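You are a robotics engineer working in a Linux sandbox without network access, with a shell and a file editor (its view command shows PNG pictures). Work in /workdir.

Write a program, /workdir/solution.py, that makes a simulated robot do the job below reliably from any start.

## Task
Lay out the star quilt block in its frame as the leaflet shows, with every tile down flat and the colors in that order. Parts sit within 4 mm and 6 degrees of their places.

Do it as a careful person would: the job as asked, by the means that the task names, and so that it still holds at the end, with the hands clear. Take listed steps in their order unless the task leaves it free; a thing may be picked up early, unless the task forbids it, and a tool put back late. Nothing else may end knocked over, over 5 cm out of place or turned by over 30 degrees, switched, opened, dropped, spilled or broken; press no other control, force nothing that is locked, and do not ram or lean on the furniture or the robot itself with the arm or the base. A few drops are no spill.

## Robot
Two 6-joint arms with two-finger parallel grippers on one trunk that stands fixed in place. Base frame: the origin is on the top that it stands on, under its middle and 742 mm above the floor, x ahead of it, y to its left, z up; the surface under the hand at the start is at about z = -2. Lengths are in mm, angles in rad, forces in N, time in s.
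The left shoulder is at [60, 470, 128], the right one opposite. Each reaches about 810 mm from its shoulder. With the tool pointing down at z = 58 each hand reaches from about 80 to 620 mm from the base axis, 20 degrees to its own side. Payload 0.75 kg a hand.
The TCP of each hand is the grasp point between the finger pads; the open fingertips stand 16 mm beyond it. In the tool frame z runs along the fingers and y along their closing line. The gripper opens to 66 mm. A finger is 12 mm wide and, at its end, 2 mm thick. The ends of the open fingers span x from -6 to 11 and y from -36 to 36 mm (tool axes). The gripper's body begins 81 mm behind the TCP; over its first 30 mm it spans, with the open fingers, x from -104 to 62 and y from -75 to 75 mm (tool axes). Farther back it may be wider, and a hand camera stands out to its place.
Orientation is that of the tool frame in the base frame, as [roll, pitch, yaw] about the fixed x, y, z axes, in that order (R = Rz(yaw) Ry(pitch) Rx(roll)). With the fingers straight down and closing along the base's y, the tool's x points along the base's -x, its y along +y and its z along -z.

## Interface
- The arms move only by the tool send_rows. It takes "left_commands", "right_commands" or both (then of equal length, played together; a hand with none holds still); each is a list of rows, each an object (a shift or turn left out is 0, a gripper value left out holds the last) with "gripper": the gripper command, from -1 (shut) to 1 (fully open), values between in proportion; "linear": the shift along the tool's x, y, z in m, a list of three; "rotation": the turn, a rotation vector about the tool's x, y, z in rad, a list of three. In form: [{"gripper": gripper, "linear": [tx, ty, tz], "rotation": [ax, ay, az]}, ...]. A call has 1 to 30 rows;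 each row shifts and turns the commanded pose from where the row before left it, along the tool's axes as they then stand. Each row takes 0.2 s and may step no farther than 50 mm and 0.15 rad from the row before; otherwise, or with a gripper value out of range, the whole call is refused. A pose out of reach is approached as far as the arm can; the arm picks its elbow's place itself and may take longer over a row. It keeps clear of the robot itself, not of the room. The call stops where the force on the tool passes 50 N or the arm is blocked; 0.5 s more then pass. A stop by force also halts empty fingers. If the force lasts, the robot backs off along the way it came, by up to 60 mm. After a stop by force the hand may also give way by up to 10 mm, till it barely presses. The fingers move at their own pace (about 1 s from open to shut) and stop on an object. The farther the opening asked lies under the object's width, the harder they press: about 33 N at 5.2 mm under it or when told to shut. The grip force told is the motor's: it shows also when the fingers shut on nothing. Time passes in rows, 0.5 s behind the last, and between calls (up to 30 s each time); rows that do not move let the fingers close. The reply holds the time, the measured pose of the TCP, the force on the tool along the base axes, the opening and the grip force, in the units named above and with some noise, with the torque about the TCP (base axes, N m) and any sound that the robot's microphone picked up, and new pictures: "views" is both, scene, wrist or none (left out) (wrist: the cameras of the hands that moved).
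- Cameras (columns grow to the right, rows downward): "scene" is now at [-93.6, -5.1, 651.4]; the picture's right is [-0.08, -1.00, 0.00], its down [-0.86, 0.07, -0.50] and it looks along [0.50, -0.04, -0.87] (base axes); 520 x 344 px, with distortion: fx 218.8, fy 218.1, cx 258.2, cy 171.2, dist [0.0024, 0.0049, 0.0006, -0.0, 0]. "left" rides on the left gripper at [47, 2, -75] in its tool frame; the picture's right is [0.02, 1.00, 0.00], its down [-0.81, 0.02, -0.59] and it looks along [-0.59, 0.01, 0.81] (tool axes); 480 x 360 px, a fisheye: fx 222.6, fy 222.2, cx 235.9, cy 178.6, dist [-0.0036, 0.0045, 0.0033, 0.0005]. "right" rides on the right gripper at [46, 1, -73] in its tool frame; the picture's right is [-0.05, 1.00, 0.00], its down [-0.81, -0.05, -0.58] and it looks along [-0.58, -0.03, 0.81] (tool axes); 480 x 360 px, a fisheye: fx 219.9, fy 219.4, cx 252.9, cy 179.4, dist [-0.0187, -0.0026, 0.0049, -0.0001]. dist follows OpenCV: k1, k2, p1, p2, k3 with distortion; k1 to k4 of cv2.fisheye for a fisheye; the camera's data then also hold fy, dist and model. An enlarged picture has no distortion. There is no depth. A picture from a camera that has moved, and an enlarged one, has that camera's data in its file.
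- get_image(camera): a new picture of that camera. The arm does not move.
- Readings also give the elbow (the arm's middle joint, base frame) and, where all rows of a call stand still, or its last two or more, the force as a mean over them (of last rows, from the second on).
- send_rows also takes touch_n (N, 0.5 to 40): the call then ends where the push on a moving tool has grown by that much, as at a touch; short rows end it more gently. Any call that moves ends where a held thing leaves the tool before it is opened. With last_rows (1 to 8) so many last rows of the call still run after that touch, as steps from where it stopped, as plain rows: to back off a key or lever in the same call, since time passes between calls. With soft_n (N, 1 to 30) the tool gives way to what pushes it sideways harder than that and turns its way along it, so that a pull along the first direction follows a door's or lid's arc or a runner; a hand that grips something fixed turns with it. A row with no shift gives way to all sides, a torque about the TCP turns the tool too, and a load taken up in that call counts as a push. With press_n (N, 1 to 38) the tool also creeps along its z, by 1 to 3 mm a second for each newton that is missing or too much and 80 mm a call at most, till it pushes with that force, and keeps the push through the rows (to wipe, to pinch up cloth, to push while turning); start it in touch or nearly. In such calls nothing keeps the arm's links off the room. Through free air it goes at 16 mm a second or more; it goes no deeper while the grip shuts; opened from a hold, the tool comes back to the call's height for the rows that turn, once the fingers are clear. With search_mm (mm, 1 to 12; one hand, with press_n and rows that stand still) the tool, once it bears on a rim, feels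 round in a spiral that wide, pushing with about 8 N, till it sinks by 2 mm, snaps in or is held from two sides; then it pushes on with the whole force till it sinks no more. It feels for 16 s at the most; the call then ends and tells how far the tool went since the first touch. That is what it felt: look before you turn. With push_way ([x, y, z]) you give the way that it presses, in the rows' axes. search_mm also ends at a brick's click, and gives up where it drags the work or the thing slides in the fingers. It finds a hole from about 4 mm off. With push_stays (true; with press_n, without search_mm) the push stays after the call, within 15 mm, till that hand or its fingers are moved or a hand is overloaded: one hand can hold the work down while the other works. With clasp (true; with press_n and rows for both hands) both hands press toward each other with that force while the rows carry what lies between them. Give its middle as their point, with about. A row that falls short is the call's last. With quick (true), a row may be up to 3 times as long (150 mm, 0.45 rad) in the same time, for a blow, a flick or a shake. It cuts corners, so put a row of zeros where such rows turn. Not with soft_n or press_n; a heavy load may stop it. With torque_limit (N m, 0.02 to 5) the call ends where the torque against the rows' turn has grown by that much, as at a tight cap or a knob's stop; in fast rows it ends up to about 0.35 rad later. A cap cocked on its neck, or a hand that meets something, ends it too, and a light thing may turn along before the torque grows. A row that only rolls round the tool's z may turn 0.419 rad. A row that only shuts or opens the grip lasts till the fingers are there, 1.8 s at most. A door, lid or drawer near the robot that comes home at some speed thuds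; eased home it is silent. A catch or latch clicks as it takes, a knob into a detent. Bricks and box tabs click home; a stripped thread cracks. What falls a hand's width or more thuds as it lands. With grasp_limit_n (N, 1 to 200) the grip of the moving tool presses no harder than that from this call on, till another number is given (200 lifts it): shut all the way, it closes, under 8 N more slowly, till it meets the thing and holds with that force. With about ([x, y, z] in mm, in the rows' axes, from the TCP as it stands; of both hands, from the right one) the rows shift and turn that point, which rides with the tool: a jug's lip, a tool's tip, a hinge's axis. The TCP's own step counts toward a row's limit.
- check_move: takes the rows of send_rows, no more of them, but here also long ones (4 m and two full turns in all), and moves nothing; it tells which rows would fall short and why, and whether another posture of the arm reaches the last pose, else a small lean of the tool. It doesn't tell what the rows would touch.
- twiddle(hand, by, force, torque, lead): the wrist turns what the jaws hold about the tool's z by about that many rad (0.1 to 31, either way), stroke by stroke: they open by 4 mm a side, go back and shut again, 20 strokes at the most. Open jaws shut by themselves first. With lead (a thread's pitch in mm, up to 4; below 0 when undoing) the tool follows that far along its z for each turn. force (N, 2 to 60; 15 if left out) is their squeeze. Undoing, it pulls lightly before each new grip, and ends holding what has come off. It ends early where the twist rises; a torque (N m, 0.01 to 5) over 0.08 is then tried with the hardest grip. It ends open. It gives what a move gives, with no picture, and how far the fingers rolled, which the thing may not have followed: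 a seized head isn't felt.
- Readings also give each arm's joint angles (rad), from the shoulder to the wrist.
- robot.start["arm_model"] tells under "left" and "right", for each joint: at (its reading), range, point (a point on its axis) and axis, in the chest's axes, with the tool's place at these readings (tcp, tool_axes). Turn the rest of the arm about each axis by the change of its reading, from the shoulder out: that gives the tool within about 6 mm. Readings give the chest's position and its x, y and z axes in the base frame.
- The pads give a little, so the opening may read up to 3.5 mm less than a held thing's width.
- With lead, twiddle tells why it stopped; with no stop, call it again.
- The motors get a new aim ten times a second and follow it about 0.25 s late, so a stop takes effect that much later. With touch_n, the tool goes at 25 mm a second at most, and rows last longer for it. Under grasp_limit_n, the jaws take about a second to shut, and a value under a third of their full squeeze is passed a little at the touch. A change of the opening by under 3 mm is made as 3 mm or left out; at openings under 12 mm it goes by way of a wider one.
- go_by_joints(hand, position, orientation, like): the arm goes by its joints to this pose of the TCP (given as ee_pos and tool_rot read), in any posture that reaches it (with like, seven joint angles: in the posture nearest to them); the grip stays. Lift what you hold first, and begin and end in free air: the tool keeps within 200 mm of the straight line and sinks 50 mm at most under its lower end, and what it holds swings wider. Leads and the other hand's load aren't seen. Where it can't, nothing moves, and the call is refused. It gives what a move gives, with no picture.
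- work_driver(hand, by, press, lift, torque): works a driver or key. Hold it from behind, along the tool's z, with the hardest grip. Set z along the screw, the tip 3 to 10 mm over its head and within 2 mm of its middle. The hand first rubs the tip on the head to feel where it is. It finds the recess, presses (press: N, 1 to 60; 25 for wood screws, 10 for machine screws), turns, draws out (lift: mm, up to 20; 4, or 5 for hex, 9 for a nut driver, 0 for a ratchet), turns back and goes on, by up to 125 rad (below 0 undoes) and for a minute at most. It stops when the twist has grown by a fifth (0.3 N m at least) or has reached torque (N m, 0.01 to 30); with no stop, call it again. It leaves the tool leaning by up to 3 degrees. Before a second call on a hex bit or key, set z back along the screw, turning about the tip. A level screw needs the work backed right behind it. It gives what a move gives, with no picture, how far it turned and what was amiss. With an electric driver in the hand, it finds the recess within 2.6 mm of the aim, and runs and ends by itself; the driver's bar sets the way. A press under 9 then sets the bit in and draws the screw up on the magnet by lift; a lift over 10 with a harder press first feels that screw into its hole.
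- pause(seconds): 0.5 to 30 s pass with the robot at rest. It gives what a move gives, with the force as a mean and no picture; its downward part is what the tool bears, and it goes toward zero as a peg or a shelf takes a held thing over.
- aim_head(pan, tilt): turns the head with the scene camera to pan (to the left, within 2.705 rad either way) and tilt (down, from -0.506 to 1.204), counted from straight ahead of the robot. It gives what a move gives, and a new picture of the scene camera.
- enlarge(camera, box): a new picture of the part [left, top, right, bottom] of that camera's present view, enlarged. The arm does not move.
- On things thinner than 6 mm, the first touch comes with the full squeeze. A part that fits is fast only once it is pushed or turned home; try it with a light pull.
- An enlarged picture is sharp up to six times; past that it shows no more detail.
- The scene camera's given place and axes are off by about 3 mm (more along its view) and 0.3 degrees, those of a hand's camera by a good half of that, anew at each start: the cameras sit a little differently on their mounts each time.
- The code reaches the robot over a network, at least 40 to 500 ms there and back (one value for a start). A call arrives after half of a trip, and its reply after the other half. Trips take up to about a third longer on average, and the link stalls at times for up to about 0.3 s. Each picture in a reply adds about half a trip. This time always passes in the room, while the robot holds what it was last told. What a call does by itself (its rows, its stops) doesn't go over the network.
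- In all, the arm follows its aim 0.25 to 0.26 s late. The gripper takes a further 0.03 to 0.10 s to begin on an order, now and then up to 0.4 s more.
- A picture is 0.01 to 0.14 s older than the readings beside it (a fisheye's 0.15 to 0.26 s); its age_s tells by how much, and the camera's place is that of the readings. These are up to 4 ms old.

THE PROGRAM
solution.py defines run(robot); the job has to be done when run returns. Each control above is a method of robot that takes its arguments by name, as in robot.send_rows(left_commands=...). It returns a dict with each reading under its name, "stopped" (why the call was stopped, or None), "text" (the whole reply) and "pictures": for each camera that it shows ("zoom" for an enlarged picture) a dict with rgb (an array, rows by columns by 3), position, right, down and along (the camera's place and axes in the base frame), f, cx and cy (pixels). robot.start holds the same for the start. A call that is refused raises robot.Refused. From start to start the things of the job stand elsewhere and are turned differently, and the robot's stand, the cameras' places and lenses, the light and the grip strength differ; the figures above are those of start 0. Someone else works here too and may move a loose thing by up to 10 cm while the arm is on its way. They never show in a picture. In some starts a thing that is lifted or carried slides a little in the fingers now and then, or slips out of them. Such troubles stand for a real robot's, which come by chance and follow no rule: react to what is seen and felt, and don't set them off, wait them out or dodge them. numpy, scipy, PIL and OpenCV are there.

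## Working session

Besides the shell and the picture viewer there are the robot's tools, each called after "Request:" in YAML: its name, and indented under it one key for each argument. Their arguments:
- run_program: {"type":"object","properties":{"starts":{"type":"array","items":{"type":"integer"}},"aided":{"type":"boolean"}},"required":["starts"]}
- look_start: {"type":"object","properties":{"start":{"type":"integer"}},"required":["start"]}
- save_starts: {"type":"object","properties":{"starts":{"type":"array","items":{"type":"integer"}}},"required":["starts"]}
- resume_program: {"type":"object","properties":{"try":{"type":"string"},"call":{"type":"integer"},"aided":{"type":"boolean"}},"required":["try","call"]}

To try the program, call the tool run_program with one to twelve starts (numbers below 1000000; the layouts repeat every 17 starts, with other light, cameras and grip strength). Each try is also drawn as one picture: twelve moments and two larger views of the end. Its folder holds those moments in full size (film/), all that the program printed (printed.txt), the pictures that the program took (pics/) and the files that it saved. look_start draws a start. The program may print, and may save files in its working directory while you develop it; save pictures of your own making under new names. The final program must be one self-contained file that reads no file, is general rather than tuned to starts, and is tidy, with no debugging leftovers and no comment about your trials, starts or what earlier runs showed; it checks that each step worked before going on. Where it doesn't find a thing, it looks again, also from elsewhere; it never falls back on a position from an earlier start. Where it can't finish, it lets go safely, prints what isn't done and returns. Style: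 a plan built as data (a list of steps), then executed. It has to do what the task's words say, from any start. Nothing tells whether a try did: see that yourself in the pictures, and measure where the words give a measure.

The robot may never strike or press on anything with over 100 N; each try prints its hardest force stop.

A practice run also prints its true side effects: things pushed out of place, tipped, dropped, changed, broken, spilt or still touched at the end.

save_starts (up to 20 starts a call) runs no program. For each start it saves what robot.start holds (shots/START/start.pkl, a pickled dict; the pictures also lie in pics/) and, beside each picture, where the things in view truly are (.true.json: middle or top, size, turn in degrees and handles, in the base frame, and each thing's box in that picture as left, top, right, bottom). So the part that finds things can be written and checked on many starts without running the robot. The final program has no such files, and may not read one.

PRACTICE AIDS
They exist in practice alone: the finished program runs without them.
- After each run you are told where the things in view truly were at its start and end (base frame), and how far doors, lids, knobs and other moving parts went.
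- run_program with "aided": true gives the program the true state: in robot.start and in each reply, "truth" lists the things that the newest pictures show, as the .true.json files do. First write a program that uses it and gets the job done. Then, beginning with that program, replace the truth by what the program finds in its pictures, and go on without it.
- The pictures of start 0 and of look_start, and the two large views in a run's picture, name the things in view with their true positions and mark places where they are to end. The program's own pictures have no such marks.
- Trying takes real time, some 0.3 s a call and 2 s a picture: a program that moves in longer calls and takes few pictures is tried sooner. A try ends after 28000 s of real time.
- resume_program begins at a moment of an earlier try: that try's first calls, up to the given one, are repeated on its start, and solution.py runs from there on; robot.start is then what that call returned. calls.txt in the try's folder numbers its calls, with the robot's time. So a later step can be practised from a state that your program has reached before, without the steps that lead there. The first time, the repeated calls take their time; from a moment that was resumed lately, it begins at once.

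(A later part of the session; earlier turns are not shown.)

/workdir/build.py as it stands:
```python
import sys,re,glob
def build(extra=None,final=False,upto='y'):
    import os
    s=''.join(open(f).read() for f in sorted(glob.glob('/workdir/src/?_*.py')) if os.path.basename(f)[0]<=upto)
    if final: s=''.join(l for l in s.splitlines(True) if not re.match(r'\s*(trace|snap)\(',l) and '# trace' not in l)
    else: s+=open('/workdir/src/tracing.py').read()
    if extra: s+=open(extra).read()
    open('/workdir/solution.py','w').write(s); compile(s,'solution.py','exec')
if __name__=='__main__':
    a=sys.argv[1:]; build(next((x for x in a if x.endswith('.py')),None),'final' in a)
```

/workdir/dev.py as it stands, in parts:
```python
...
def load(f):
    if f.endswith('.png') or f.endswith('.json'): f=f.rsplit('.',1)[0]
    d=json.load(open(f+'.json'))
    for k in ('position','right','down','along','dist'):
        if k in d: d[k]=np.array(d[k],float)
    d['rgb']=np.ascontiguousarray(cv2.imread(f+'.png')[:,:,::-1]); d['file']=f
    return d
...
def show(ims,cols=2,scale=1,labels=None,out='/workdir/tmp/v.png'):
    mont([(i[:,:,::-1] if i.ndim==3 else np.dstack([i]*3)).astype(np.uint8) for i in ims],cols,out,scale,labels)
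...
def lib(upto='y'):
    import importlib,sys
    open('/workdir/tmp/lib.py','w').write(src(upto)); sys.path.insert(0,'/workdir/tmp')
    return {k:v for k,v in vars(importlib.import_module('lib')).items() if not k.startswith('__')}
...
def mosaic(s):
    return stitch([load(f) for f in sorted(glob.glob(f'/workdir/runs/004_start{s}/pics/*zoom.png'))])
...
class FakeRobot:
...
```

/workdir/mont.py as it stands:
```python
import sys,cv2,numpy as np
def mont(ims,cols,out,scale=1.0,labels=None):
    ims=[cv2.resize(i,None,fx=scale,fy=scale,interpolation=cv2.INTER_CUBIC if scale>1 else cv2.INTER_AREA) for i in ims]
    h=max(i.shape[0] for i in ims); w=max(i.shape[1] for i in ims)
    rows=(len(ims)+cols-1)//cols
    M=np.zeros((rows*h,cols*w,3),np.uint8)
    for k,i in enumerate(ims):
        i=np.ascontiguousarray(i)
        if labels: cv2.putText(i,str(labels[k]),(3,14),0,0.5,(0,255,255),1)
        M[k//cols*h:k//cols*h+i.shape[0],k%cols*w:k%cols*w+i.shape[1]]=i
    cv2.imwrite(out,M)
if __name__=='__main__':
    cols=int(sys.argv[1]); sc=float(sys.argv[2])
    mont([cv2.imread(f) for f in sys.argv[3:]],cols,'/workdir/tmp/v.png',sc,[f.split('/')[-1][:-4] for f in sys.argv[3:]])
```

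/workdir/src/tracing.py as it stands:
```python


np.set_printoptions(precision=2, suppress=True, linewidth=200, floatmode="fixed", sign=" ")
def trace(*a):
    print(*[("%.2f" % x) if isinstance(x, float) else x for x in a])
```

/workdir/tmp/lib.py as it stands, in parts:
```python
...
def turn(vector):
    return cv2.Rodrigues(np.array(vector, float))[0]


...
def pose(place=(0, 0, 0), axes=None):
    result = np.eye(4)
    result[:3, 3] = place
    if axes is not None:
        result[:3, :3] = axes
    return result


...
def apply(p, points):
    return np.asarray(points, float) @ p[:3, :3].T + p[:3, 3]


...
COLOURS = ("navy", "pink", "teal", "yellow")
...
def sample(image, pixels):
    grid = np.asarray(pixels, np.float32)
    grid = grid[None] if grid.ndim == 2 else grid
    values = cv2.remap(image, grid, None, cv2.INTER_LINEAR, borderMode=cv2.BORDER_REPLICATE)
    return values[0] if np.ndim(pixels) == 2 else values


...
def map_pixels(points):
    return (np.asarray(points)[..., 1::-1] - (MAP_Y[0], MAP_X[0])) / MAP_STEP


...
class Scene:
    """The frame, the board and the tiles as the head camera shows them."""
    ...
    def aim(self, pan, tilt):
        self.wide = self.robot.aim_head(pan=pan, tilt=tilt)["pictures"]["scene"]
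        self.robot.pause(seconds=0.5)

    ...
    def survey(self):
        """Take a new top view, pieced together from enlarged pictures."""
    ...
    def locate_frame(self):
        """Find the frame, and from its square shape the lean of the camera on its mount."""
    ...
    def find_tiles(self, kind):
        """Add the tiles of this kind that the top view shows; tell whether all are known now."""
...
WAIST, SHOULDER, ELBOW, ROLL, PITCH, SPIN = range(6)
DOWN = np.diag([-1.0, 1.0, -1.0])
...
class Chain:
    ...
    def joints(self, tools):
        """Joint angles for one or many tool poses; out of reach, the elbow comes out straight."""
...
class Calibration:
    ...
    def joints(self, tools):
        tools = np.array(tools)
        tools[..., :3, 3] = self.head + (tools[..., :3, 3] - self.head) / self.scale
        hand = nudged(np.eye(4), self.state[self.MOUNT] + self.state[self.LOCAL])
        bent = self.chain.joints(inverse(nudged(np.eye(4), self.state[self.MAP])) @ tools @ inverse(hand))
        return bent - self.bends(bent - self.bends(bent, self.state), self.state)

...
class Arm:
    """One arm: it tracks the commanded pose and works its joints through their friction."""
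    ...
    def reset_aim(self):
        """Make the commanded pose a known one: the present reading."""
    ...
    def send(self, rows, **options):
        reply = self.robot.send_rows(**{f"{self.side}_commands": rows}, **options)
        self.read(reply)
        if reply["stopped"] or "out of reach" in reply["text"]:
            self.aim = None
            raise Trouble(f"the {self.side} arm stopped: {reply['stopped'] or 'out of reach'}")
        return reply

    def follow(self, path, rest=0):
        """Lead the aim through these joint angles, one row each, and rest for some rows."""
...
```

```bash
cd /workdir && cat src/d_scene.py
```

```text
# ---------------------------------------------------------------- finding things in the scene

# The scene is mapped as if the board were at this height; each arm learns how its readings differ.
BOARD_Z = 5.0
TABLE_Z = BOARD_Z - 9.5
MAP_STEP = 2.0
MAP_X = np.arange(-20, 740, MAP_STEP)
MAP_Y = np.arange(-660, 660, MAP_STEP)


def map_place(row, column):
    return np.stack([MAP_X[0] + row * MAP_STEP, MAP_Y[0] + column * MAP_STEP], -1)


def top_view(views, z):
    """The work area as seen from above, rows along x and columns along y."""
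    grid = np.stack(np.meshgrid(MAP_X, MAP_Y, [z], indexing="ij"), -1)[:, :, 0]
    total, weight = np.zeros(grid.shape, np.float32), np.full(grid.shape[:2], 1e-6, np.float32)
    for view in views:
        pixels = view.project(grid)
        share = np.clip(np.minimum(pixels, view.size - 1 - pixels).min(-1), 0, 40)
        total += sample(cv2.GaussianBlur(view.rgb, (0, 0), 0.6), pixels) * share[..., None]
        weight += share
    return total / weight[..., None]


def find_frame(top, z):
    """A first guess of the frame: the squarest light patch within a dark rim."""
    light = cv2.GaussianBlur(tint(top)[..., 0], (0, 0), 1)
    best, frame = 0.85, None
    for level in np.linspace(*np.percentile(light[light > 2.6], (5, 95)), 14):
        contours, _ = cv2.findContours(np.uint8(light > level), cv2.RETR_LIST, cv2.CHAIN_APPROX_NONE)
        for contour in contours:
            (column, row), (a, b), angle = cv2.minAreaRect(contour)
            scale = (a + b) * MAP_STEP / 4 / FRAME_INNER
            if 0.75 < scale < 1.3:
                squareness = -cv2.contourArea(contour, oriented=True) / max(a, b) ** 2
                if squareness > best:
                    yaw = wrapped(-math.radians(angle), math.pi / 2)
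                    best, frame = squareness, Frame(scale, flat_pose(*map_place(row, column), z, yaw))
    return frame


# Each diamond's hue as a direction in the red-green, yellow-blue plane, and its least saturation.
HUES = {"navy": (-105, 0.25), "pink": (0, 0.45), "teal": (-152, 0.5), "yellow": (81, 0.75)}


def ramp(value, width):
    return np.clip(0.5 + value / width, 0, 1)


def hue_likeness(tints, colour):
    hue, least = HUES[colour]
    off = wrapped(np.degrees(np.arctan2(tints[..., 2], tints[..., 1])) - hue, 360)
    return ramp(25 - abs(off), 12) * ramp(length(tints[..., 1:]) / least - 1, 0.4)


def stencil(corners, size, grow=0.0):
    """An outline, grown by so many mm, drawn into a map patch round the origin."""
    fine = np.zeros((4 * size, 4 * size), np.uint8)
    points = np.int32(np.round(corners[:, ::-1] * 4 / MAP_STEP + 2 * size - 0.5))
    cv2.fillPoly(fine, [points], 1)
    if grow:
        cv2.polylines(fine, [points], True, 1, int(8 * grow / MAP_STEP))
    return cv2.resize(np.float32(fine), (size, size), interpolation=cv2.INTER_AREA)


def likeness_maps(tints, kind):
    """Maps of where the top view, as tints against the mat, has this kind's colour."""
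    if kind in HUES:
        return [hue_likeness(tints * gain, kind) for gain in (0.8, 1.15)]
    warmth = cv2.GaussianBlur(tints[..., 1] / 2 + tints[..., 2], (0, 0), 0.8)
    light = ramp(tints[..., 0] - 0.25, 0.2) * ramp(0.3 - abs(tints[..., 1]), 0.1)
    return [light * ramp(limit - warmth, 0.06) for limit in (0.14, 0.21, 0.28, 0.35, 0.42)]


def tile_guesses(tints, kind, scale, z):
    """Poses at which the top view looks like a tile of this kind, the best first."""
    best, best_yaw = np.zeros((2, *tints.shape[:2]), np.float32)
    maps = [np.float32(m) for m in likeness_maps(tints, kind)]
    for yaw in np.arange(0, period_of(kind), math.pi / 18):
        corners = corners_of(kind) * scale @ turn((0, 0, -yaw))[:2, :2]
        inside = stencil(corners, 71)
        ring = stencil(corners, 71, 10) - stencil(corners, 71, 3)
        for likeness in maps:
            score = cv2.filter2D(likeness, -1, inside / inside.sum() - ring / ring.sum())
            best_yaw[score > best] = yaw
            best = np.maximum(best, score)
    rows, columns = np.nonzero((best > 0.3) & (best == cv2.dilate(best, np.ones((17, 17)))))
    order = np.argsort(-best[rows, columns])
    return [(best[r, c], Tile(kind, scale, flat_pose(*map_place(r, c), z, best_yaw[r, c])))
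            for r, c in zip(rows[order], columns[order])]


def map_pixels(points):
    return (np.asarray(points)[..., 1::-1] - (MAP_Y[0], MAP_X[0])) / MAP_STEP


def tints_against_mat(top, frame):
    beside = [(x, side * y, 0) for x in range(-90, 91, 6) for y in range(140, 330, 6) for side in (-1, 1)]
    tints = tint(top)
    return tints - np.median(sample(tints, map_pixels(apply(frame.pose, np.array(beside) * frame.scale))), 0)


def find_board(tints, frame):
    """The least and greatest x, y of the grey board, along the frame's axes."""
    grid = np.stack(np.meshgrid(MAP_X, MAP_Y, [BOARD_Z], indexing="ij"), -1)[:, :, 0]
    grey = (abs(tints[..., 0] + 0.25) < 0.55) & (length(tints[..., 1:]) < 0.13) & (robot_gap(grid) > 10)
    _, patches = cv2.connectedComponents(cv2.morphologyEx(np.uint8(grey), cv2.MORPH_OPEN, np.ones((5, 5))))
    local = apply(inverse(frame.pose), grid)[..., :2]
    beside = (abs(local) < (90, 250)).all(-1) & (abs(local[..., 1]) > 140) & (patches > 0)
    points = local[np.isin(patches, patches[beside])]
    points = np.vstack([points, [(-130, -130), (130, 130)]])
    return np.percentile(points, (0.5, 99.5), axis=0) + [(-3, -6), (3, 6)]


def robot_gap(points):
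    """Distance in the plane from the robot's own feet: two shoulder plates and the head's post."""
    x, y = points[..., 0], abs(points[..., 1])
    return np.minimum(np.hypot(np.maximum(x - 160, 0), np.maximum(368 - y, 0)), np.hypot(x, y) - 55)


def read_star(view):
    """The four colours counterclockwise from the right, in the leaflet's picture of the finished block."""
    tints = tint(cv2.GaussianBlur(view.rgb, (0, 0), 0.8))
    paper = np.median(tints[tints[..., 0] > np.percentile(tints[..., 0], 75)], 0)
    best, order = 0.35, None
    for darker in (0.4, 0.55, 0.7, 0.85, 1.0):
        dark = cv2.morphologyEx(np.uint8(tints[..., 0] < paper[0] - darker), cv2.MORPH_OPEN, np.ones((3, 3)))
        for contour in cv2.findContours(dark, cv2.RETR_LIST, cv2.CHAIN_APPROX_SIMPLE)[0]:
            hull = cv2.convexHull(contour)
            quad = np.float32(cv2.approxPolyDP(hull, 0.04 * cv2.arcLength(hull, True), True)[:, 0])
            if len(quad) != 4 or cv2.contourArea(quad) < 900:
                continue
            quad = quad[np.argsort(np.arctan2(*(quad - quad.mean(0)).T[::-1]))]
            warp = cv2.getPerspectiveTransform(np.float32([(-1, 1), (1, 1), (1, -1), (-1, -1)]), quad)

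            def tints_at(points, warp=warp):
                return sample(tints, cv2.perspectiveTransform(np.float32([points]), warp)[0])

            white = np.median(tints_at([(x, y) for x in (-1.15, 1.15) for y in np.linspace(-0.8, 0.8, 9)]), 0)
            points = [np.outer(np.linspace(0.2, 0.7, 16), way) for way in circle(16)[1::2]]
            votes = np.array([[hue_likeness(1.5 * (tints_at(p) - white), c).mean() for c in COLOURS] for p in points])
            picks = votes.argmax(1)
            if len(set(picks)) == 4 and (picks[:4] == picks[4:]).all() and votes.max(1).mean() > best:
                best, order = votes.max(1).mean(), [COLOURS[k] for k in picks[:4]]
    return order


def tile_count(kind):
    return 2 if kind in COLOURS else 4


def fit_tile(view, tile, spread, others=(), searches=1):
    result = fit(view, [tile], tile.pose, spread, others, searches)
    return tile.at(result.motion @ tile.pose), result


def match_tile(view, guess, spread, others):
    """Like fit_tile, but from several leans and turns of the guess while the match is poor."""
    def starts():
        yield guess
        for spin in (2.36, -2.36) if guess.kind == "triangle" else ():
            yield guess.at(nudged(guess.pose, (0, 0, 0, 0, 0, spin)))
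        for way in circle(6):
            yield guess.at(nudged(flat_pose(*best[0].place, yaw_of(best[0].pose)), (0, 0, 0, *(0.22 * way), 0)))

    best = None
    for start in starts():
        found = fit_tile(view, start, spread, others, 2)
        if best is None or found[1].quality > best[1].quality:
            best = found
        if best[1].quality > 0.85:
            break
    return best


class Scene:
    """The frame, the board and the tiles as the head camera shows them."""

    def __init__(self, robot):
        self.robot = robot
        self.mount = np.eye(4)
        self.wide = self.top = self.frame = self.board = None
        self.tiles = []

    def view(self, picture):
        view = View(picture)
        view.pose = view.pose @ self.mount
        return view

    def aim(self, pan, tilt):
        self.wide = self.robot.aim_head(pan=pan, tilt=tilt)["pictures"]["scene"]
        self.robot.pause(seconds=0.5)

    def enlarge(self, middle, half):
        size = View(self.wide).size
        half = np.clip(half, size / 12, size / 2 - 2)
        middle = np.clip(middle, half + 1, size - half - 1)
        box = [int(round(v)) for v in (*(middle - half), *(middle + half))]
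        return self.view(self.robot.enlarge(camera="scene", box=box)["pictures"]["zoom"])

    def zoom(self, points):
        pixels = self.view(self.wide).project(points)
        return self.enlarge((pixels.min(0) + pixels.max(0)) / 2, np.ptp(pixels, axis=0) / 2 + 3)

    def zoom_on_frame(self):
        return self.zoom(apply(self.frame.pose, self.frame.face() * self.frame.scale * 1.1))

    def survey(self):
        """Take a new top view, pieced together from enlarged pictures."""
        wide = self.view(self.wide)
        corners = wide.project([(x, y, 0) for x in (MAP_X[0], MAP_X[-1]) for y in (-480, 480)])
        low, high = np.clip([corners.min(0), corners.max(0)], 0, wide.size)
        step = (high - low) / (3, 2)
        views = [self.enlarge(low + step * (i + 0.5, j + 0.5), step / 2 + 5) for i in range(3) for j in range(2)]
        self.top = top_view(views, BOARD_Z)

    def locate_frame(self):
        """Find the frame, and from its square shape the lean of the camera on its mount."""
        self.frame = find_frame(self.top, BOARD_Z + FLOOR_HEIGHT)
        if self.frame is None:
            return False
        view = self.zoom_on_frame()
        result = fit(view, [self.frame], self.frame.pose, (4, 4, 0, 0.008, 0.008, 0.02, 0.02), searches=2)
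        if result.support < 0.45:
            return False
        seen = result.motion @ self.frame.pose
        self.frame = Frame(self.frame.scale * (1 + result.change[6]), flat_pose(*seen[:3, 3], yaw_of(seen)))
        self.mount = self.mount @ inverse(view.pose) @ self.frame.pose @ inverse(seen) @ view.pose
        self.survey()
        self.board = find_board(tints_against_mat(self.top, self.frame), self.frame)
        return True

    def read_leaflet(self):
        for middle in (-70, 0, 70, -170, 170):
            area = [(x, middle + y, 0) for x in (180, 370) for y in (-170, 170)]
            order = read_star(self.zoom(apply(self.frame.pose, area)))
            if order:
                return order
        return None

    def ground(self, points):
        """Height of the table, the board or the frame under the points."""
        local = apply(inverse(self.frame.pose), points)[..., :2]
        out = abs(local).max(-1) / self.frame.scale
        floor = self.frame.pose[2, 3]
        on_board = ((local > self.board[0]) & (local < self.board[1])).all(-1)
        return np.select([out < FRAME_INNER, out < FRAME_OUTER, on_board],
                         [floor, floor + RIM_HEIGHT * self.frame.scale, BOARD_Z], TABLE_Z)

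    def grounded(self, tile, eye):
        """The tile moved along the line of sight till it rests on what is under it."""
        sight = tile.place - eye
        for _ in range(2):
            under = tile.corners(-THICKNESS)
            if tilt_of(tile.pose) < 0.06:
                under = (under + under.mean(0)) / 2
            else:
                under = under[[under[:, 2].argmin()]]
            tile = tile.at(pose(sight * (self.ground(under) - under[:, 2]).max() / sight[2]) @ tile.pose)
        return tile

    def measure(self, guess, view, others):
        """The tile near the guess as the picture shows it, and the quality of the match."""
        eye, others = view.pose[:3, 3], [self.frame, *others]
        tile, free = match_tile(view, guess, (7, 7, 4, 0.12, 0.12, 0.1), others)
        level = self.grounded(tile.at(flat_pose(*tile.place, yaw_of(tile.pose))), eye)
        level, flat = fit_tile(view, level, (1.5, 1.5, 0, 0, 0, 0.03), others)
        if flat.quality > free.quality - 0.08:
            return level, flat.quality
        return self.grounded(tile, eye), free.quality

    def find_tiles(self, kind):
        """Add the tiles of this kind that the top view shows; tell whether all are known now."""
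        def missing():
            return tile_count(kind) - sum(t.kind == kind for t in self.tiles)

        def known(tile):
            alike = (kind,) if kind in COLOURS else ("square", "triangle")
            return any(length((t.place - tile.place)[:2]) < 25 for t in self.tiles if t.kind in alike)

        if missing():
            eye = self.view(self.wide).pose[:3, 3]
            tints = tints_against_mat(self.top, self.frame)
            for _, guess in tile_guesses(tints, kind, self.frame.scale, BOARD_Z)[:20]:
                guess = self.grounded(guess, eye)
                if missing() and not known(guess) and robot_gap(guess.place) > -10:
                    tile, quality = self.measure(guess, self.zoom(guess.corners()), self.tiles)
                    trace("guess", kind, guess.place, quality)
                    if quality > (0.4 if kind in COLOURS else 0.55) and not known(tile):
                        self.tiles.append(tile)
        return not missing()
```

```bash
cd /workdir && cat p1.py && cat t9.py && cat t18.py && ls runs runs/010_start11 && cat shots/0/pics/000_scene.true.json | head -c 2500
```

```text
def run(robot):
    import time
    A={h:Arm(robot,h) for h in ('left','right')}
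    def go(a,T):
        g=a.calibration.joints(T); n=int(max(abs(g-a.aim).max()/.06,1))+3
        a.follow([a.aim+(g-a.aim)*s for s in (1-np.cos(np.linspace(0,np.pi,n+1)[1:]))/2],1)
    for h,sg in (('left',1),('right',-1)):
        a=A[h]; a.reset_aim(); go(a,pose((330,470*sg,280),DOWN))
    a=A['left']; m=robot.start['arm_model']['left']; sgn=np.array((-1,1,1,-1,1,-1))
    q00=a.chain.joints(pose(robot.start['chest position'],np.transpose(robot.start['chest axes']))@pose(m['tcp'],np.transpose(m['tool_axes'])))
    T=pose((380,0,90),turn((0,0,2))@DOWN@turn((0,.45,0))); go(a,T)
    a.follow([a.joints+np.radians((0,-1.2,-.4,0,-.2,0))],2); c0=a.aim; g=c0
    for like in (1,0):
      for j in (PITCH,ROLL):
        out=[]; oth=[]; t0=time.time()
        for s in [1]*12+[-1]*12:
            g=g+np.eye(6)[j]*s*np.radians(.1); T=a.chain.tool(g)
            k=dict(like=list(np.array(m['at'])+np.insert((g-q00)*sgn,2,0))) if like else {}
            r=robot.go_by_joints(hand='left',position=T[:3,3].tolist(),orientation=Rotation.from_matrix(T[:3,:3]).as_euler('xyz').tolist(),**k); a.read(r)
            out.append(np.r_[np.degrees([(g-c0)[j],(a.joints-c0)[j]]),r['left_ft_force'][1]]); oth.append(np.degrees(a.joints-c0))
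        print(like,j,' '.join('%d:%d(%d)'%(round(c*100),round(q*100),f) for c,q,f in out),np.ptp(oth,axis=0),r['clock'],time.time()-t0)
    print(r['text'][:200])
from dev import *
import time
globals().update(lib())
import lib as B
import sys
for s in map(int,sys.argv[1:]):
    sup=[]; B.trace=lambda *a: sup.append(a[-1]); t0=time.time()
    S=Scene(FakeRobot(s)); S.aim(0,.95); S.survey(); ok=S.locate_frame(); order=S.read_leaflet()
    f=[S.find_tiles(k) for k in ('square','triangle')+COLOURS]; T=truth(s)
    C=np.array([t['centre'] for t in T]); P=np.array([apply(t.pose,np.array([0,4.3*(t.kind=='triangle'),5])*t.scale) for t in S.tiles]); j=length(P[:,None]-C).argmin(1)
    A=np.c_[P[:,:2],np.ones(len(P))]; res=C[j]-P; res-=A@np.linalg.lstsq(A,res,rcond=None)[0]
    sup=np.array(sup)
    print(s,ok,''.join(c[0] for c in order or []),all(f),abs(res).max(0),'tilt err %.1f'%max(abs(np.degrees(tilt_of(t.pose))-T[k]['tilt']) for t,k in zip(S.tiles,j)),np.sort(sup)[:len(sup)-13],'%.0fs'%(time.time()-t0))
    if s==11: S.robot=None; pickle.dump(S,open('tmp/scene11.pkl','wb'))
from dev import *
globals().update(lib())
st=pickle.load(open('shots/11/start.pkl','rb')); O=pickle.load(open('tmp/w11.pkl','rb'))
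for h in ('left','right'):
    C=Chain(st,h); E=[e for e in O if e['h']==h]
    v=View(st['pictures'][h]); T=tool(st,h); r=fit(v,[Fingers(66,T)],T,[2,2,2,.003,.003,.003]); print(h,'finger mount',-r.change[:3],r.support)
    def model(x,q):
        q=q+x[7:13]+np.array([0,x[13]*np.cos(q[1])+x[14]*np.cos(q[1]+q[2]),x[15]*np.cos(q[1]+q[2]),0,0,0])
        T=nudged(np.eye(4),x[:6])@nudged(C.tool(q),x[16:22]); T[:3,3]+=x[6]*(T[:3,3]-(-94,0,651)); return T
    sd=np.r_[10,10,10,[.01]*3,.012,[.03]*6,[.02]*3,2,2,2,[.004]*3]
    W=[np.linalg.inv(np.linalg.cholesky(e['doubt']*2+np.diag([.3,.3,.3,.0015,.0015,.0015])**2)) for e in E]
    f=lambda x:np.r_[x,np.hstack([w@difference(model(x*sd,e['q']),e['W']) for e,w in zip(E,W)])]
    x=least_squares(f,np.zeros(22),loss='soft_l1').x*sd
    print(x[:3],np.degrees(x[3:6]),x[6]*100,np.degrees(x[7:16]),x[16:19],np.degrees(x[19:]))
    for e in E: d=difference(model(x,e['q']),e['W']); print(e['n'],'%.2f'%e['sup'],d[:3],np.degrees(d[3:]))
runs:
002_start1
003_start0
004_start0
004_start1
004_start10
004_start11
004_start2
004_start3
004_start4
004_start5
004_start6
004_start7
004_start8
004_start9
005_start11
006_start11
007_start11
008_start11
009_start11
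010_start11

runs/010_start11:
calls.txt
film
film.png
pics
printed.txt
solution.py
{"time_s": 0.0, "things": [{"name": "diamond tile", "centre": [378.0, -192.0, 19.0], "size": [103.0, 42.0, 23.0], "yaw": -8.0, "tilt": 0, "foot_top_z": [8.0, 30.0], "box": [294, 134, 305, 157]}, {"name": "diamond tile", "centre": [181.0, 148.0, 19.0], "size": [103.0, 42.0, 23.0], "yaw": -175.0, "tilt": 0, "foot_top_z": [8.0, 30.0], "box": [196, 187, 210, 217]}, {"name": "diamond tile", "centre": [380.0, 175.0, 19.0], "size": [103.0, 42.0, 23.0], "yaw": 104.0, "tilt": 0, "foot_top_z": [8.0, 30.0], "box": [183, 146, 212, 156]}, {"name": "diamond tile", "centre": [87.0, -215.0, 10.0], "size": [103.0, 42.0, 23.0], "yaw": -50.0, "tilt": 0, "foot_top_z": [-2.0, 21.0], "box": [312, 211, 333, 235]}, {"name": "diamond tile", "centre": [447.0, -250.0, 19.0], "size": [103.0, 42.0, 23.0], "yaw": -116.0, "tilt": 0, "foot_top_z": [8.0, 30.0], "box": [298, 125, 324, 134]}, {"name": "diamond tile", "centre": [431.0, 171.0, 19.0], "size": [103.0, 42.0, 23.0], "yaw": -119.0, "tilt": 0, "foot_top_z": [8.0, 30.0], "box": [188, 134, 212, 145]}, {"name": "diamond tile", "centre": [305.0, 181.0, 19.0], "size": [103.0, 42.0, 23.0], "yaw": -84.0, "tilt": 0, "foot_top_z": [8.0, 30.0], "box": [180, 163, 210, 174]}, {"name": "diamond tile", "centre": [286.0, -247.0, 19.0], "size": [103.0, 42.0, 23.0], "yaw": 171.0, "tilt": 0, "foot_top_z": [8.0, 30.0], "box": [313, 153, 326, 178]}, {"name": "triangle tile", "centre": [311.0, 300.0, 19.0], "size": [78.0, 39.0, 23.0], "yaw": -79.0, "tilt": 0, "foot_top_z": [8.0, 30.0], "box": [148, 165, 172, 178]}, {"name": "triangle tile", "centre": [272.0, 431.0, 10.0], "size": [78.0, 39.0, 23.0], "yaw": 5.0, "tilt": 0, "foot_top_z": [-2.0, 21.0], "box": [113, 173, 128, 194]}, {"name":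 "triangle tile", "centre": [297.0, -333.0, 19.0], "size": [78.0, 39.0, 23.0], "yaw": 109.0, "tilt": 0, "foot_top_z": [8.0, 30.0], "box": [331, 153, 349, 166]}, {"name": "triangle tile", "centre": [361.0, -341.0, 19.0], "size": [78.0, 39.0, 23.0], "yaw": -77.0, "tilt": 0, "foot_top_z": [8.0, 30.0], "box": [333, 142, 352, 154]}, {"name": "square tile", "centre": [105.0, 254.0, 10.0], "size": [56.0, 56.0, 23.0], "yaw": 171.0, "tilt": 0, "foot_top_z": [-2.0, 21.0], "box": [154, 219, 179, 239]}, {"name": "square tile", "centre": [432.0, 307.0, 19.0], "size": [56.0, 56.0, 23.0], "yaw": 47.0, "tilt": 0, "foot_top_z": [8.0, 30.0], "box": [152, 133, 174, 150]}, {"name": "square tile", "centre": [206.0, -468.0, 10.0], "size": [56.0, 56.0, 23.0], "yaw": -14.0, "tilt": 0, "foot_to
```

View /workdir/start0/pics/000_scene.png

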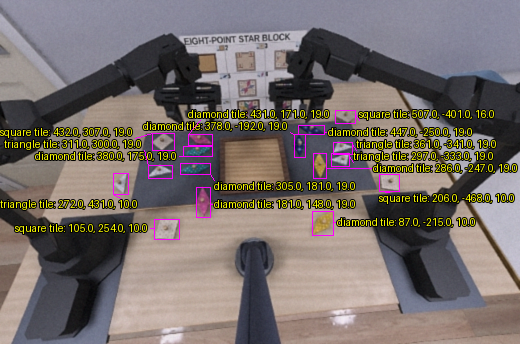

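```bash
cd /workdir && export OMP_NUM_THREADS=1 && cat t13.py && python3 -c "
from dev import *
m=mosaic(11); print(m['rgb'].shape)
fs=sorted(glob.glob('runs/005_start11/pics/*left.png')); print(len(fs))
a=cv2.resize(m['rgb'],None,fx=.4,fy=.4,interpolation=cv2.INTER_AREA); cv2.imwrite('tmp/a.png',a[:,:,::-1])
show([load(f)['rgb'] for f in fs[1:12:3]],2)
"
```

```text
from dev import *
globals().update(lib())
import lib as B
np.set_printoptions(precision=2,suppress=True,linewidth=190)
st=pickle.load(open('shots/11/start.pkl','rb'))
S=pickle.load(open('tmp/scene11.pkl','rb'))
L=loadlog('runs/005_start11')
C={h:Chain(st,h) for h in ('left','right')}
for h in C: print(C[h].links,C[h].shoulder,C[h].low,C[h].high)
out=[]; corr=np.eye(4)
for e in L:
    if not e['pics'] or e['pics'][0] not in C or 9<e['n']<66: continue
    h=e['pics'][0]; v=View(pic(e)); T=tool(e,h)
    q=C[h].joints(T); assert abs(C[h].tool(q)-T).max()<1e-6
    mount=inverse(T)@v.pose
    best=None
    for c in (corr,np.eye(4)):
        W=T@c; v.pose=W@mount
        r=fit(v,[S.frame]+S.tiles,W,(5,5,5,.04,.04,.04),[Fingers(e[h+'_opening'],W)],2)
        W=inverse(r.motion)@W; v.pose=W@mount
        r=fit(v,[S.frame]+S.tiles,W,(5,5,5,.02,.02,.02),[Fingers(e[h+'_opening'],W)],0)
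        W=inverse(r.motion)@W
        if best is None or r.count>best[0].count: best=r,W
    r,W=best
    if r.support>.5: corr=inverse(T)@W
    out.append(dict(e,h=h,W=W,T=T,q=q,sup=r.support,mount=mount,doubt=r.doubt[:6,:6]))
pickle.dump(out,open('tmp/w11.pkl','wb'))
(1499, 2023, 3)
55
```

View /workdir/tmp/a.png

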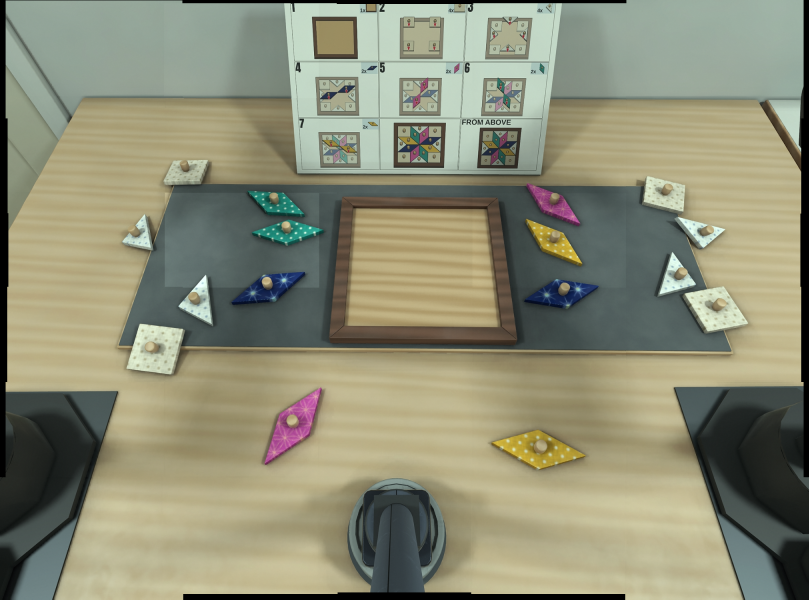

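View /workdir/tmp/v.png

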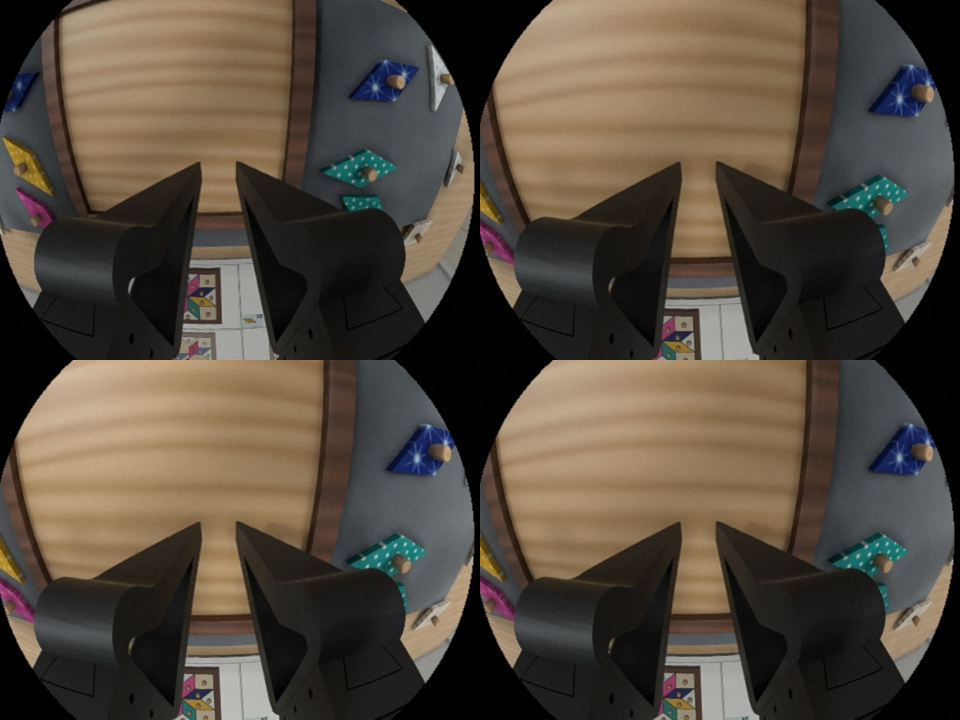

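```bash
cd /workdir && cat > p1.py <<'E'
def run(robot):
    import time
    A={h:Arm(robot,h) for h in ('left','right')}
    def go(a,T):
        g=a.calibration.joints(T); n=int(max(abs(g-a.aim).max()/.06,1))+3
        a.follow([a.aim+(g-a.aim)*s for s in (1-np.cos(np.linspace(0,np.pi,n+1)[1:]))/2],1)
    for h,sg in (('left',1),('right',-1)):
        a=A[h]; a.reset_aim(); go(a,pose((330,470*sg,280),DOWN))
    a=A['left']
    T=pose((380,0,90),turn((0,0,2))@DOWN@turn((0,.45,0))); go(a,T)
    a.follow([a.joints+np.radians((0,-.8,-.4,0,-.2,0))],2); c0=a.aim; g=c0
    for ex in (.5,):
      for j in (PITCH,ROLL,SPIN,WAIST):
        out=[]; oth=[]; t0=time.time()
        for s in [1]*12+[-1]*18+[1]*6:
            g=g+np.eye(6)[j]*s*np.radians(.1)
            a.follow([g-np.radians((0,ex,0,0,0,0)),g])
            out.append(np.degrees([(g-c0)[j],(a.joints-c0)[j]])); oth.append(np.degrees(a.joints-c0))
        print(ex,j,' '.join('%d:%d'%(round(c*10),round(q*100)) for c,q in out),np.ptp(oth,axis=0),time.time()-t0)
E
python3 build.py p1.py; cat runs/010_start11/printed.txt | head -5
```

```text
1 4 10:26(-2) 20:26(-3) 30:35(-1) 40:34(-3) 50:42(0) 60:61(-2) 70:61(-2) 80:54(-3) 90:110(0) 100:106(0) 110:106(0) 120:109(-5) 110:112(-2) 100:112(-1) 90:110(0) 80:81(-3) 70:64(-3) 60:73(0) 50:73(0) 40:73(0) 30:53(0) 20:37(0) 10:37(1) 0:51(3) [ 0.04  0.08  0.23  0.47  0.87  0.18] 43.1 12.110254764556885
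1 3 10:22(2) 20:27(3) 30:40(1) 40:40(1) 50:40(0) 60:56(-2) 70:48(-1) 80:48(-2) 90:115(-1) 100:115(-1) 110:115(-1) 120:115(0) 110:115(0) 100:115(-2) 90:115(-1) 80:115(0) 70:114(0) 60:114(0) 50:10(-2) 40:15(-2) 30:15(-1) 20:15(-2) 10:2(-1) 0:9(-1) [ 0.05  0.05  0.12  1.13  0.72  0.42] 61.5 11.156771898269653
0 4 10:-4(-1) 20:-4(-3) 30:-4(-2) 40:-4(-2) 50:83(0) 60:82(0) 70:82(-2) 80:82(-2) 90:82(-3) 100:102(1) 110:144(2) 120:144(1) 110:144(1) 100:144(1) 90:108(0) 80:101(-1) 70:101(-2) 60:101(1) 50:86(0) 40:86(0) 30:86(1) 20:38(-1) 10:38(-1) 0:26(1) [ 0.04  0.08  0.36  0.26  1.48  0.19] 80.0 12.134509325027466
0 3 10:21(0) 20:21(0) 30:21(0) 40:21(0) 50:21(0) 60:81(2) 70:74(3) 80:74(2) 90:84(0) 100:84(0) 110:84(0) 120:105(-2) 110:105(-2) 100:123(-1) 90:106(-1) 80:106(-1) 70:106(0) 60:106(0) 50:106(0) 40:27(0) 30:27(0) 20:27(0) 10:16(2) 0:16(0) [ 0.06  0.05  0.10  1.07  0.43  0.30] 98.3 12.065001487731934
clock: 98.3
```

Request:
run_program:
  starts: [11]

```text
start 11: the program ran to its end; ended at 165 s after 153 calls; force stops 0; side effects: none; picture: runs/011_start11/film.png
truly, at the start (base frame, mm): diamond tile middle [303.0, -239.0, 20.0], turned 101.0 degrees; diamond tile middle [122.0, 127.0, 10.0], turned 147.0 degrees; diamond tile middle [478.0, 193.0, 20.0], turned -117.0 degrees; diamond tile middle [90.0, -172.0, 10.0], turned 82.0 degrees; diamond tile middle [317.0, 182.0, 20.0], turned -63.0 degrees; diamond tile middle [472.0, -257.0, 20.0], turned -141.0 degrees; diamond tile middle [418.0, 166.0, 20.0], turned 92.0 degrees; diamond tile middle [396.0, -244.0, 20.0], turned -141.0 degrees; triangle tile middle [291.0, 286.0, 20.0], turned 17.0 degrees; triangle tile middle [416.0, 408.0, 13.0], turned 24.0 degrees; triangle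 tile middle [325.0, -416.0, 20.0], turned 150.0 degrees; triangle tile middle [405.0, -479.0, 15.0], turned 84.0 degrees; square tile middle [220.0, 322.0, 19.0], turned -97.0 degrees; square tile middle [556.0, 357.0, 16.0], turned -179.0 degrees; square tile middle [276.0, -448.0, 20.0], turned -79.0 degrees; square tile middle [490.0, -443.0, 20.0], turned -111.0 degrees
truly, at the end (base frame, mm): diamond tile middle [303.0, -239.0, 20.0], turned 101.0 degrees; diamond tile middle [122.0, 127.0, 10.0], turned 147.0 degrees; diamond tile middle [478.0, 193.0, 20.0], turned -117.0 degrees; diamond tile middle [90.0, -172.0, 10.0], turned 82.0 degrees; diamond tile middle [317.0, 182.0, 20.0], turned -63.0 degrees; diamond tile middle [472.0, -257.0, 20.0], turned -141.0 degrees; diamond tile middle [418.0, 166.0, 20.0], turned 92.0 degrees; diamond tile middle [396.0, -244.0, 20.0], turned -141.0 degrees; triangle tile middle [291.0, 286.0, 20.0], turned 17.0 degrees; triangle tile middle [416.0, 408.0, 13.0], turned 24.0 degrees; triangle tile middle [325.0, -416.0, 20.0], turned 150.0 degrees; triangle tile middle [405.0, -479.0, 15.0], turned 84.0 degrees; square tile middle [220.0, 322.0, 19.0], turned -97.0 degrees; square tile middle [556.0, 357.0, 16.0], turned -179.0 degrees; square tile middle [276.0, -448.0, 20.0], turned -79.0 degrees; square tile middle [490.0, -443.0, 20.0], turned -111.0 degrees
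0.5 4 1:-37 2:-11 3:13 4:20 5:46 6:43 7:57 8:72 9:84 10:111 11:112 12:97 11:110 10:116 9:82 8:100 7:75 6:102 5:93 4:57 3:47 2:37 1:18 0:-18 -1:-14 -2:-15 -3:-14 -4:-45 -5:-38 -6:-55 -5:-40 -4:-43 -3:-61 -2:-35 -1:-20 0:25 [ 0.09  0.08  0.18  0.84  1.77  0.75] 25.278350353240967
0.5 3 1:-5 2:-20 3:-11 4:0 5:-17 6:45 7:42 8:43 9:51 10:53 11:62 12:67 11:67 10:73 9:84 8:87 7:74 6:44 5:60 4:9 3:39 2:21 1:20 0:-27 -1:-50 -2:-60 -3:-52 -4:-58 -5:-57 -6:-57 -5:-77 -4:-86 -3:-67 -2:-39 -1:-24 0:-6 [ 0.08  0.24  0.56  1.73  0.66  0.64] 25.06426167488098
0.5 5 1:26 2:14 3:11 4:30 5:57 6:50 7:47 8:47 9:102 10:107 11:91 12:87 11:103 10:103 9:103 8:108 7:103 6:96 5:79 4:78 3:71 2:76 1:72 0:6 -1:4 -2:20 -3:3 -4:-7 -5:-7 -6:-32 -5:-41 -4:-50 -3:-11 -2:-26 -1:-4 0:-22 [ 0.07  0.22  0.36  0.49  0.67  1.58] 24.451677083969116
0.5 0 1:-3 2:-4 3:-3 4:12 5:29 6:39 7:48 8:60 9:68 10:69 11:82 12:101 11:99 10:98 9:97 8:99 7:101 6:91 5:89 4:68 3:55 2:40 1:41 0:39 -1:32 -2:25 -3:0 -4:-5 -5:-10 -6:-22 -5:-22 -4:-21 -3:-17 -2:-22 -1:-17 0:-22 [ 1.24  0.57  1.09  0.75  0.97  0.72] 24.4830904006958
```

```bash
cd /workdir && cat > p1.py <<'E'
def run(robot):
    import time
    A={h:Arm(robot,h) for h in ('left','right')}
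    def go(a,T):
        g=a.calibration.joints(T); n=int(max(abs(g-a.aim).max()/.06,1))+3
        a.follow([a.aim+(g-a.aim)*s for s in (1-np.cos(np.linspace(0,np.pi,n+1)[1:]))/2],1)
    for h,sg in (('left',1),('right',-1)):
        a=A[h]; a.reset_aim(); go(a,pose((330,470*sg,280),DOWN))
    a=A['left']
    T=pose((380,0,90),turn((0,0,2))@DOWN@turn((0,.45,0))); go(a,T)
    a.follow([a.joints+np.radians((0,-1.0,-.5,0,-.2,0))],2); c0=a.aim; g=c0
    L=lambda *v:{'linear':[x/1000 for x in v]}; R=lambda *v:{'rotation':list(v)}
    for name,rows in (('still',[{'linear':[0,0,0]}]*2),('tiny shift',[L(0,0,.01),L(0,0,-.01)]),('tiny rot',[R(0,1e-5,0),R(0,-1e-5,0)]),('shift .8',[L(0,0,.8),L(0,0,-.8)]),('shift 3',[L(0,0,-3),L(0,0,3)]),('rot .003',[R(0,.003,0),R(0,-.003,0)]),('rot .012',[R(0,0,.012),R(0,0,-.012)]),('shift 10',[L(0,0,-10),L(0,0,5),L(0,0,5)]),('ex',None)):
        Q=[];P=[]
        for i in range(16):
            if rows: a.send(rows)
            else: a.follow([g-np.radians((0,.5,0,0,0,0)),g])
            Q.append(np.degrees(a.joints-c0)); P.append(a.reading[:3,3])
        Q=np.array(Q); print(name,Q[1:].std(0),np.std(P[1:],axis=0),np.round(Q[:,3]*100).astype(int))
E
python3 build.py p1.py
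```

```text
(no output)
```

Request:
run_program:
  starts: [11]

```text
start 11: the program ran to its end; ended at 167 s after 153 calls; force stops 0; side effects: none; picture: runs/012_start11/film.png
truly, at the start (base frame, mm): diamond tile middle [303.0, -239.0, 20.0], turned 101.0 degrees; diamond tile middle [122.0, 127.0, 10.0], turned 147.0 degrees; diamond tile middle [478.0, 193.0, 20.0], turned -117.0 degrees; diamond tile middle [90.0, -172.0, 10.0], turned 82.0 degrees; diamond tile middle [317.0, 182.0, 20.0], turned -63.0 degrees; diamond tile middle [472.0, -257.0, 20.0], turned -141.0 degrees; diamond tile middle [418.0, 166.0, 20.0], turned 92.0 degrees; diamond tile middle [396.0, -244.0, 20.0], turned -141.0 degrees; triangle tile middle [291.0, 286.0, 20.0], turned 17.0 degrees; triangle tile middle [416.0, 408.0, 13.0], turned 24.0 degrees; triangle tile middle [325.0, -416.0, 20.0], turned 150.0 degrees; triangle tile middle [405.0, -479.0, 15.0], turned 84.0 degrees; square tile middle [220.0, 322.0, 19.0], turned -97.0 degrees; square tile middle [556.0, 357.0, 16.0], turned -179.0 degrees; square tile middle [276.0, -448.0, 20.0], turned -79.0 degrees; square tile middle [490.0, -443.0, 20.0], turned -111.0 degrees
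truly, at the end (base frame, mm): diamond tile middle [303.0, -239.0, 20.0], turned 101.0 degrees; diamond tile middle [122.0, 127.0, 10.0], turned 147.0 degrees; diamond tile middle [478.0, 193.0, 20.0], turned -117.0 degrees; diamond tile middle [90.0, -172.0, 10.0], turned 82.0 degrees; diamond tile middle [317.0, 182.0, 20.0], turned -63.0 degrees; diamond tile middle [472.0, -257.0, 20.0], turned -141.0 degrees; diamond tile middle [418.0, 166.0, 20.0], turned 92.0 degrees; diamond tile middle [396.0, -244.0, 20.0], turned -141.0 degrees; triangle tile middle [291.0, 286.0, 20.0], turned 17.0 degrees; triangle tile middle [416.0, 408.0, 13.0], turned 24.0 degrees; triangle tile middle [325.0, -416.0, 20.0], turned 150.0 degrees; triangle tile middle [405.0, -479.0, 15.0], turned 84.0 degrees; square tile middle [220.0, 322.0, 19.0], turned -97.0 degrees; square tile middle [556.0, 357.0, 16.0], turned -179.0 degrees; square tile middle [276.0, -448.0, 20.0], turned -79.0 degrees; square tile middle [490.0, -443.0, 20.0], turned -111.0 degrees
still [ 0.00  0.01  0.01  0.00  0.00  0.00] [ 0.00  0.04  0.00] [-24 -24 -24 -24 -24 -25 -25 -25 -25 -25 -25 -25 -25 -25 -25 -25]
tiny shift [ 0.00  0.00  0.00  0.00  0.00  0.00] [ 0.00  0.00  0.00] [-25 -25 -25 -25 -25 -25 -25 -25 -25 -25 -25 -25 -25 -25 -25 -25]
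tiny rot [ 0.00  0.00  0.00  0.00  0.00  0.00] [ 0.00  0.00  0.00] [-25 -25 -25 -25 -25 -25 -25 -25 -25 -25 -25 -25 -25 -25 -25 -25]
shift .8 [ 0.01  0.03  0.06  0.04  0.08  0.03] [ 0.04  0.00  0.00] [-24 -24 -24 -24 -24 -24 -27 -27 -27 -33 -33 -33 -32 -32 -32 -32]
shift 3 [ 0.02  0.02  0.04  0.08  0.08  0.07] [ 0.12  0.15  0.14] [-18 -19 -36 -36 -31 -31 -18 -19 -19 -36 -31 -31 -29 -29 -40 -40]
rot .003 [ 0.02  0.01  0.02  0.06  0.06  0.05] [ 0.07  0.07  0.03] [-40 -40 -19 -19 -19 -19 -19 -19 -19 -19 -19 -19 -19 -19 -19 -31]
rot .012 [ 0.02  0.02  0.04  0.10  0.07  0.08] [ 0.08  0.32  0.17] [  2   2   2   2   2 -21  -9  14  23  23   6   7   7   2   2   2]
shift 10 [ 0.03  0.05  0.10  0.07  0.13  0.08] [ 0.40  0.37  0.25] [ -6 -14  -2  -9  -6  -6   9   2   2  -5 -12  -7  -1   7   7  -5]
ex [ 0.02  0.04  0.09  0.10  0.16  0.07] [ 0.28  0.33  0.22] [-24 -33 -18 -27 -17 -10 -11 -10 -10  -5  -8  -8 -13  -1   6   6]
```

```bash
cd /workdir && export OMP_NUM_THREADS=1
cat > t20.py <<'E'
from dev import *
globals().update(lib())
import lib as B
B.trace=lambda *a:None
ims=[]
for s in range(12):
    S=Scene(FakeRobot(s)); S.aim(0,.95); S.survey(); ok=S.locate_frame()
    for k in ('square','triangle')+COLOURS: S.find_tiles(k)
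    S.robot=None; pickle.dump(S,open(f'tmp/scene{s}.pkl','wb'))
    g=np.stack(np.meshgrid(np.arange(330,120,-2.),np.arange(320,-320,-2.),[0],indexing='ij'),-1)[:,:,0]
    ims.append(sample(S.top,map_pixels(apply(S.frame.pose,g))))
    print(s,S.frame.scale,S.board.ravel())
show(ims,3)
E
python3 t20.py
```

```text
0 0.9212234879041592 [-135.08 -397.72  172.51  397.96]
1 1.0130115182106976 [-136.13 -401.16  172.68  401.88]
2 0.9506238914096541 [-133.93 -404.84  170.07  405.56]
3 1.017600870200369 [-135.32 -419.15  171.27  419.29]
4 1.0225800229081095 [-133.96 -396.44  169.37  395.71]
5 1.00603165055828 [-138.62 -401.62  174.91  402.42]
6 0.9095531463066039 [-130.61 -399.92  166.02  401.94]
7 0.9220549592185797 [-134.46 -411.53  171.75  411.97]
8 1.042050984669784 [-127.76 -393.64  161.62  392.26]
9 0.9390955318430804 [-139.33 -420.76  177.67  420.87]
10 0.93579586709791 [-131.9  -395.92  167.61  395.78]
11 1.0301180043105045 [-133.97 -418.72  169.25  421.26]
```

View /workdir/tmp/v.png

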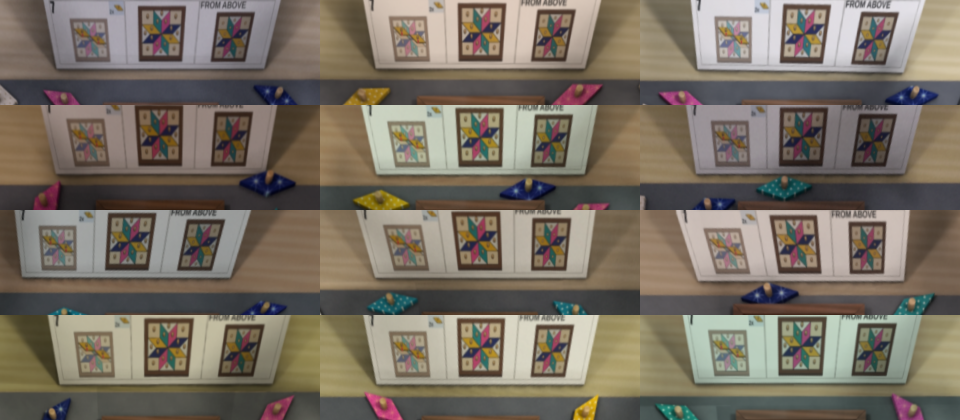

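```bash
cd /workdir && ls runs/012_start11/film; nproc; python3 -c "
import cv2,glob
for f in sorted(glob.glob('runs/012_start11/film/*'))[-3:]: print(f,cv2.imread(f).shape)"
```

```text
00_0s.png
01_12s.png
02_31s.png
03_42s.png
04_59s.png
05_71s.png
06_88s.png
07_100s.png
08_118s.png
09_132s.png
10_156s.png
11_167s.png
2
runs/012_start11/film/09_132s.png (400, 640, 3)
runs/012_start11/film/10_156s.png (400, 640, 3)
runs/012_start11/film/11_167s.png (400, 640, 3)
```

```bash
cd /workdir && python3 -c "
import cv2
a=cv2.imread('runs/012_start11/film.png'); print(a.shape); h=a.shape[0]; b=a[int(h*.55):]; cv2.imwrite('tmp/v.png',b)"
```

```text
(1000, 1280, 3)
```

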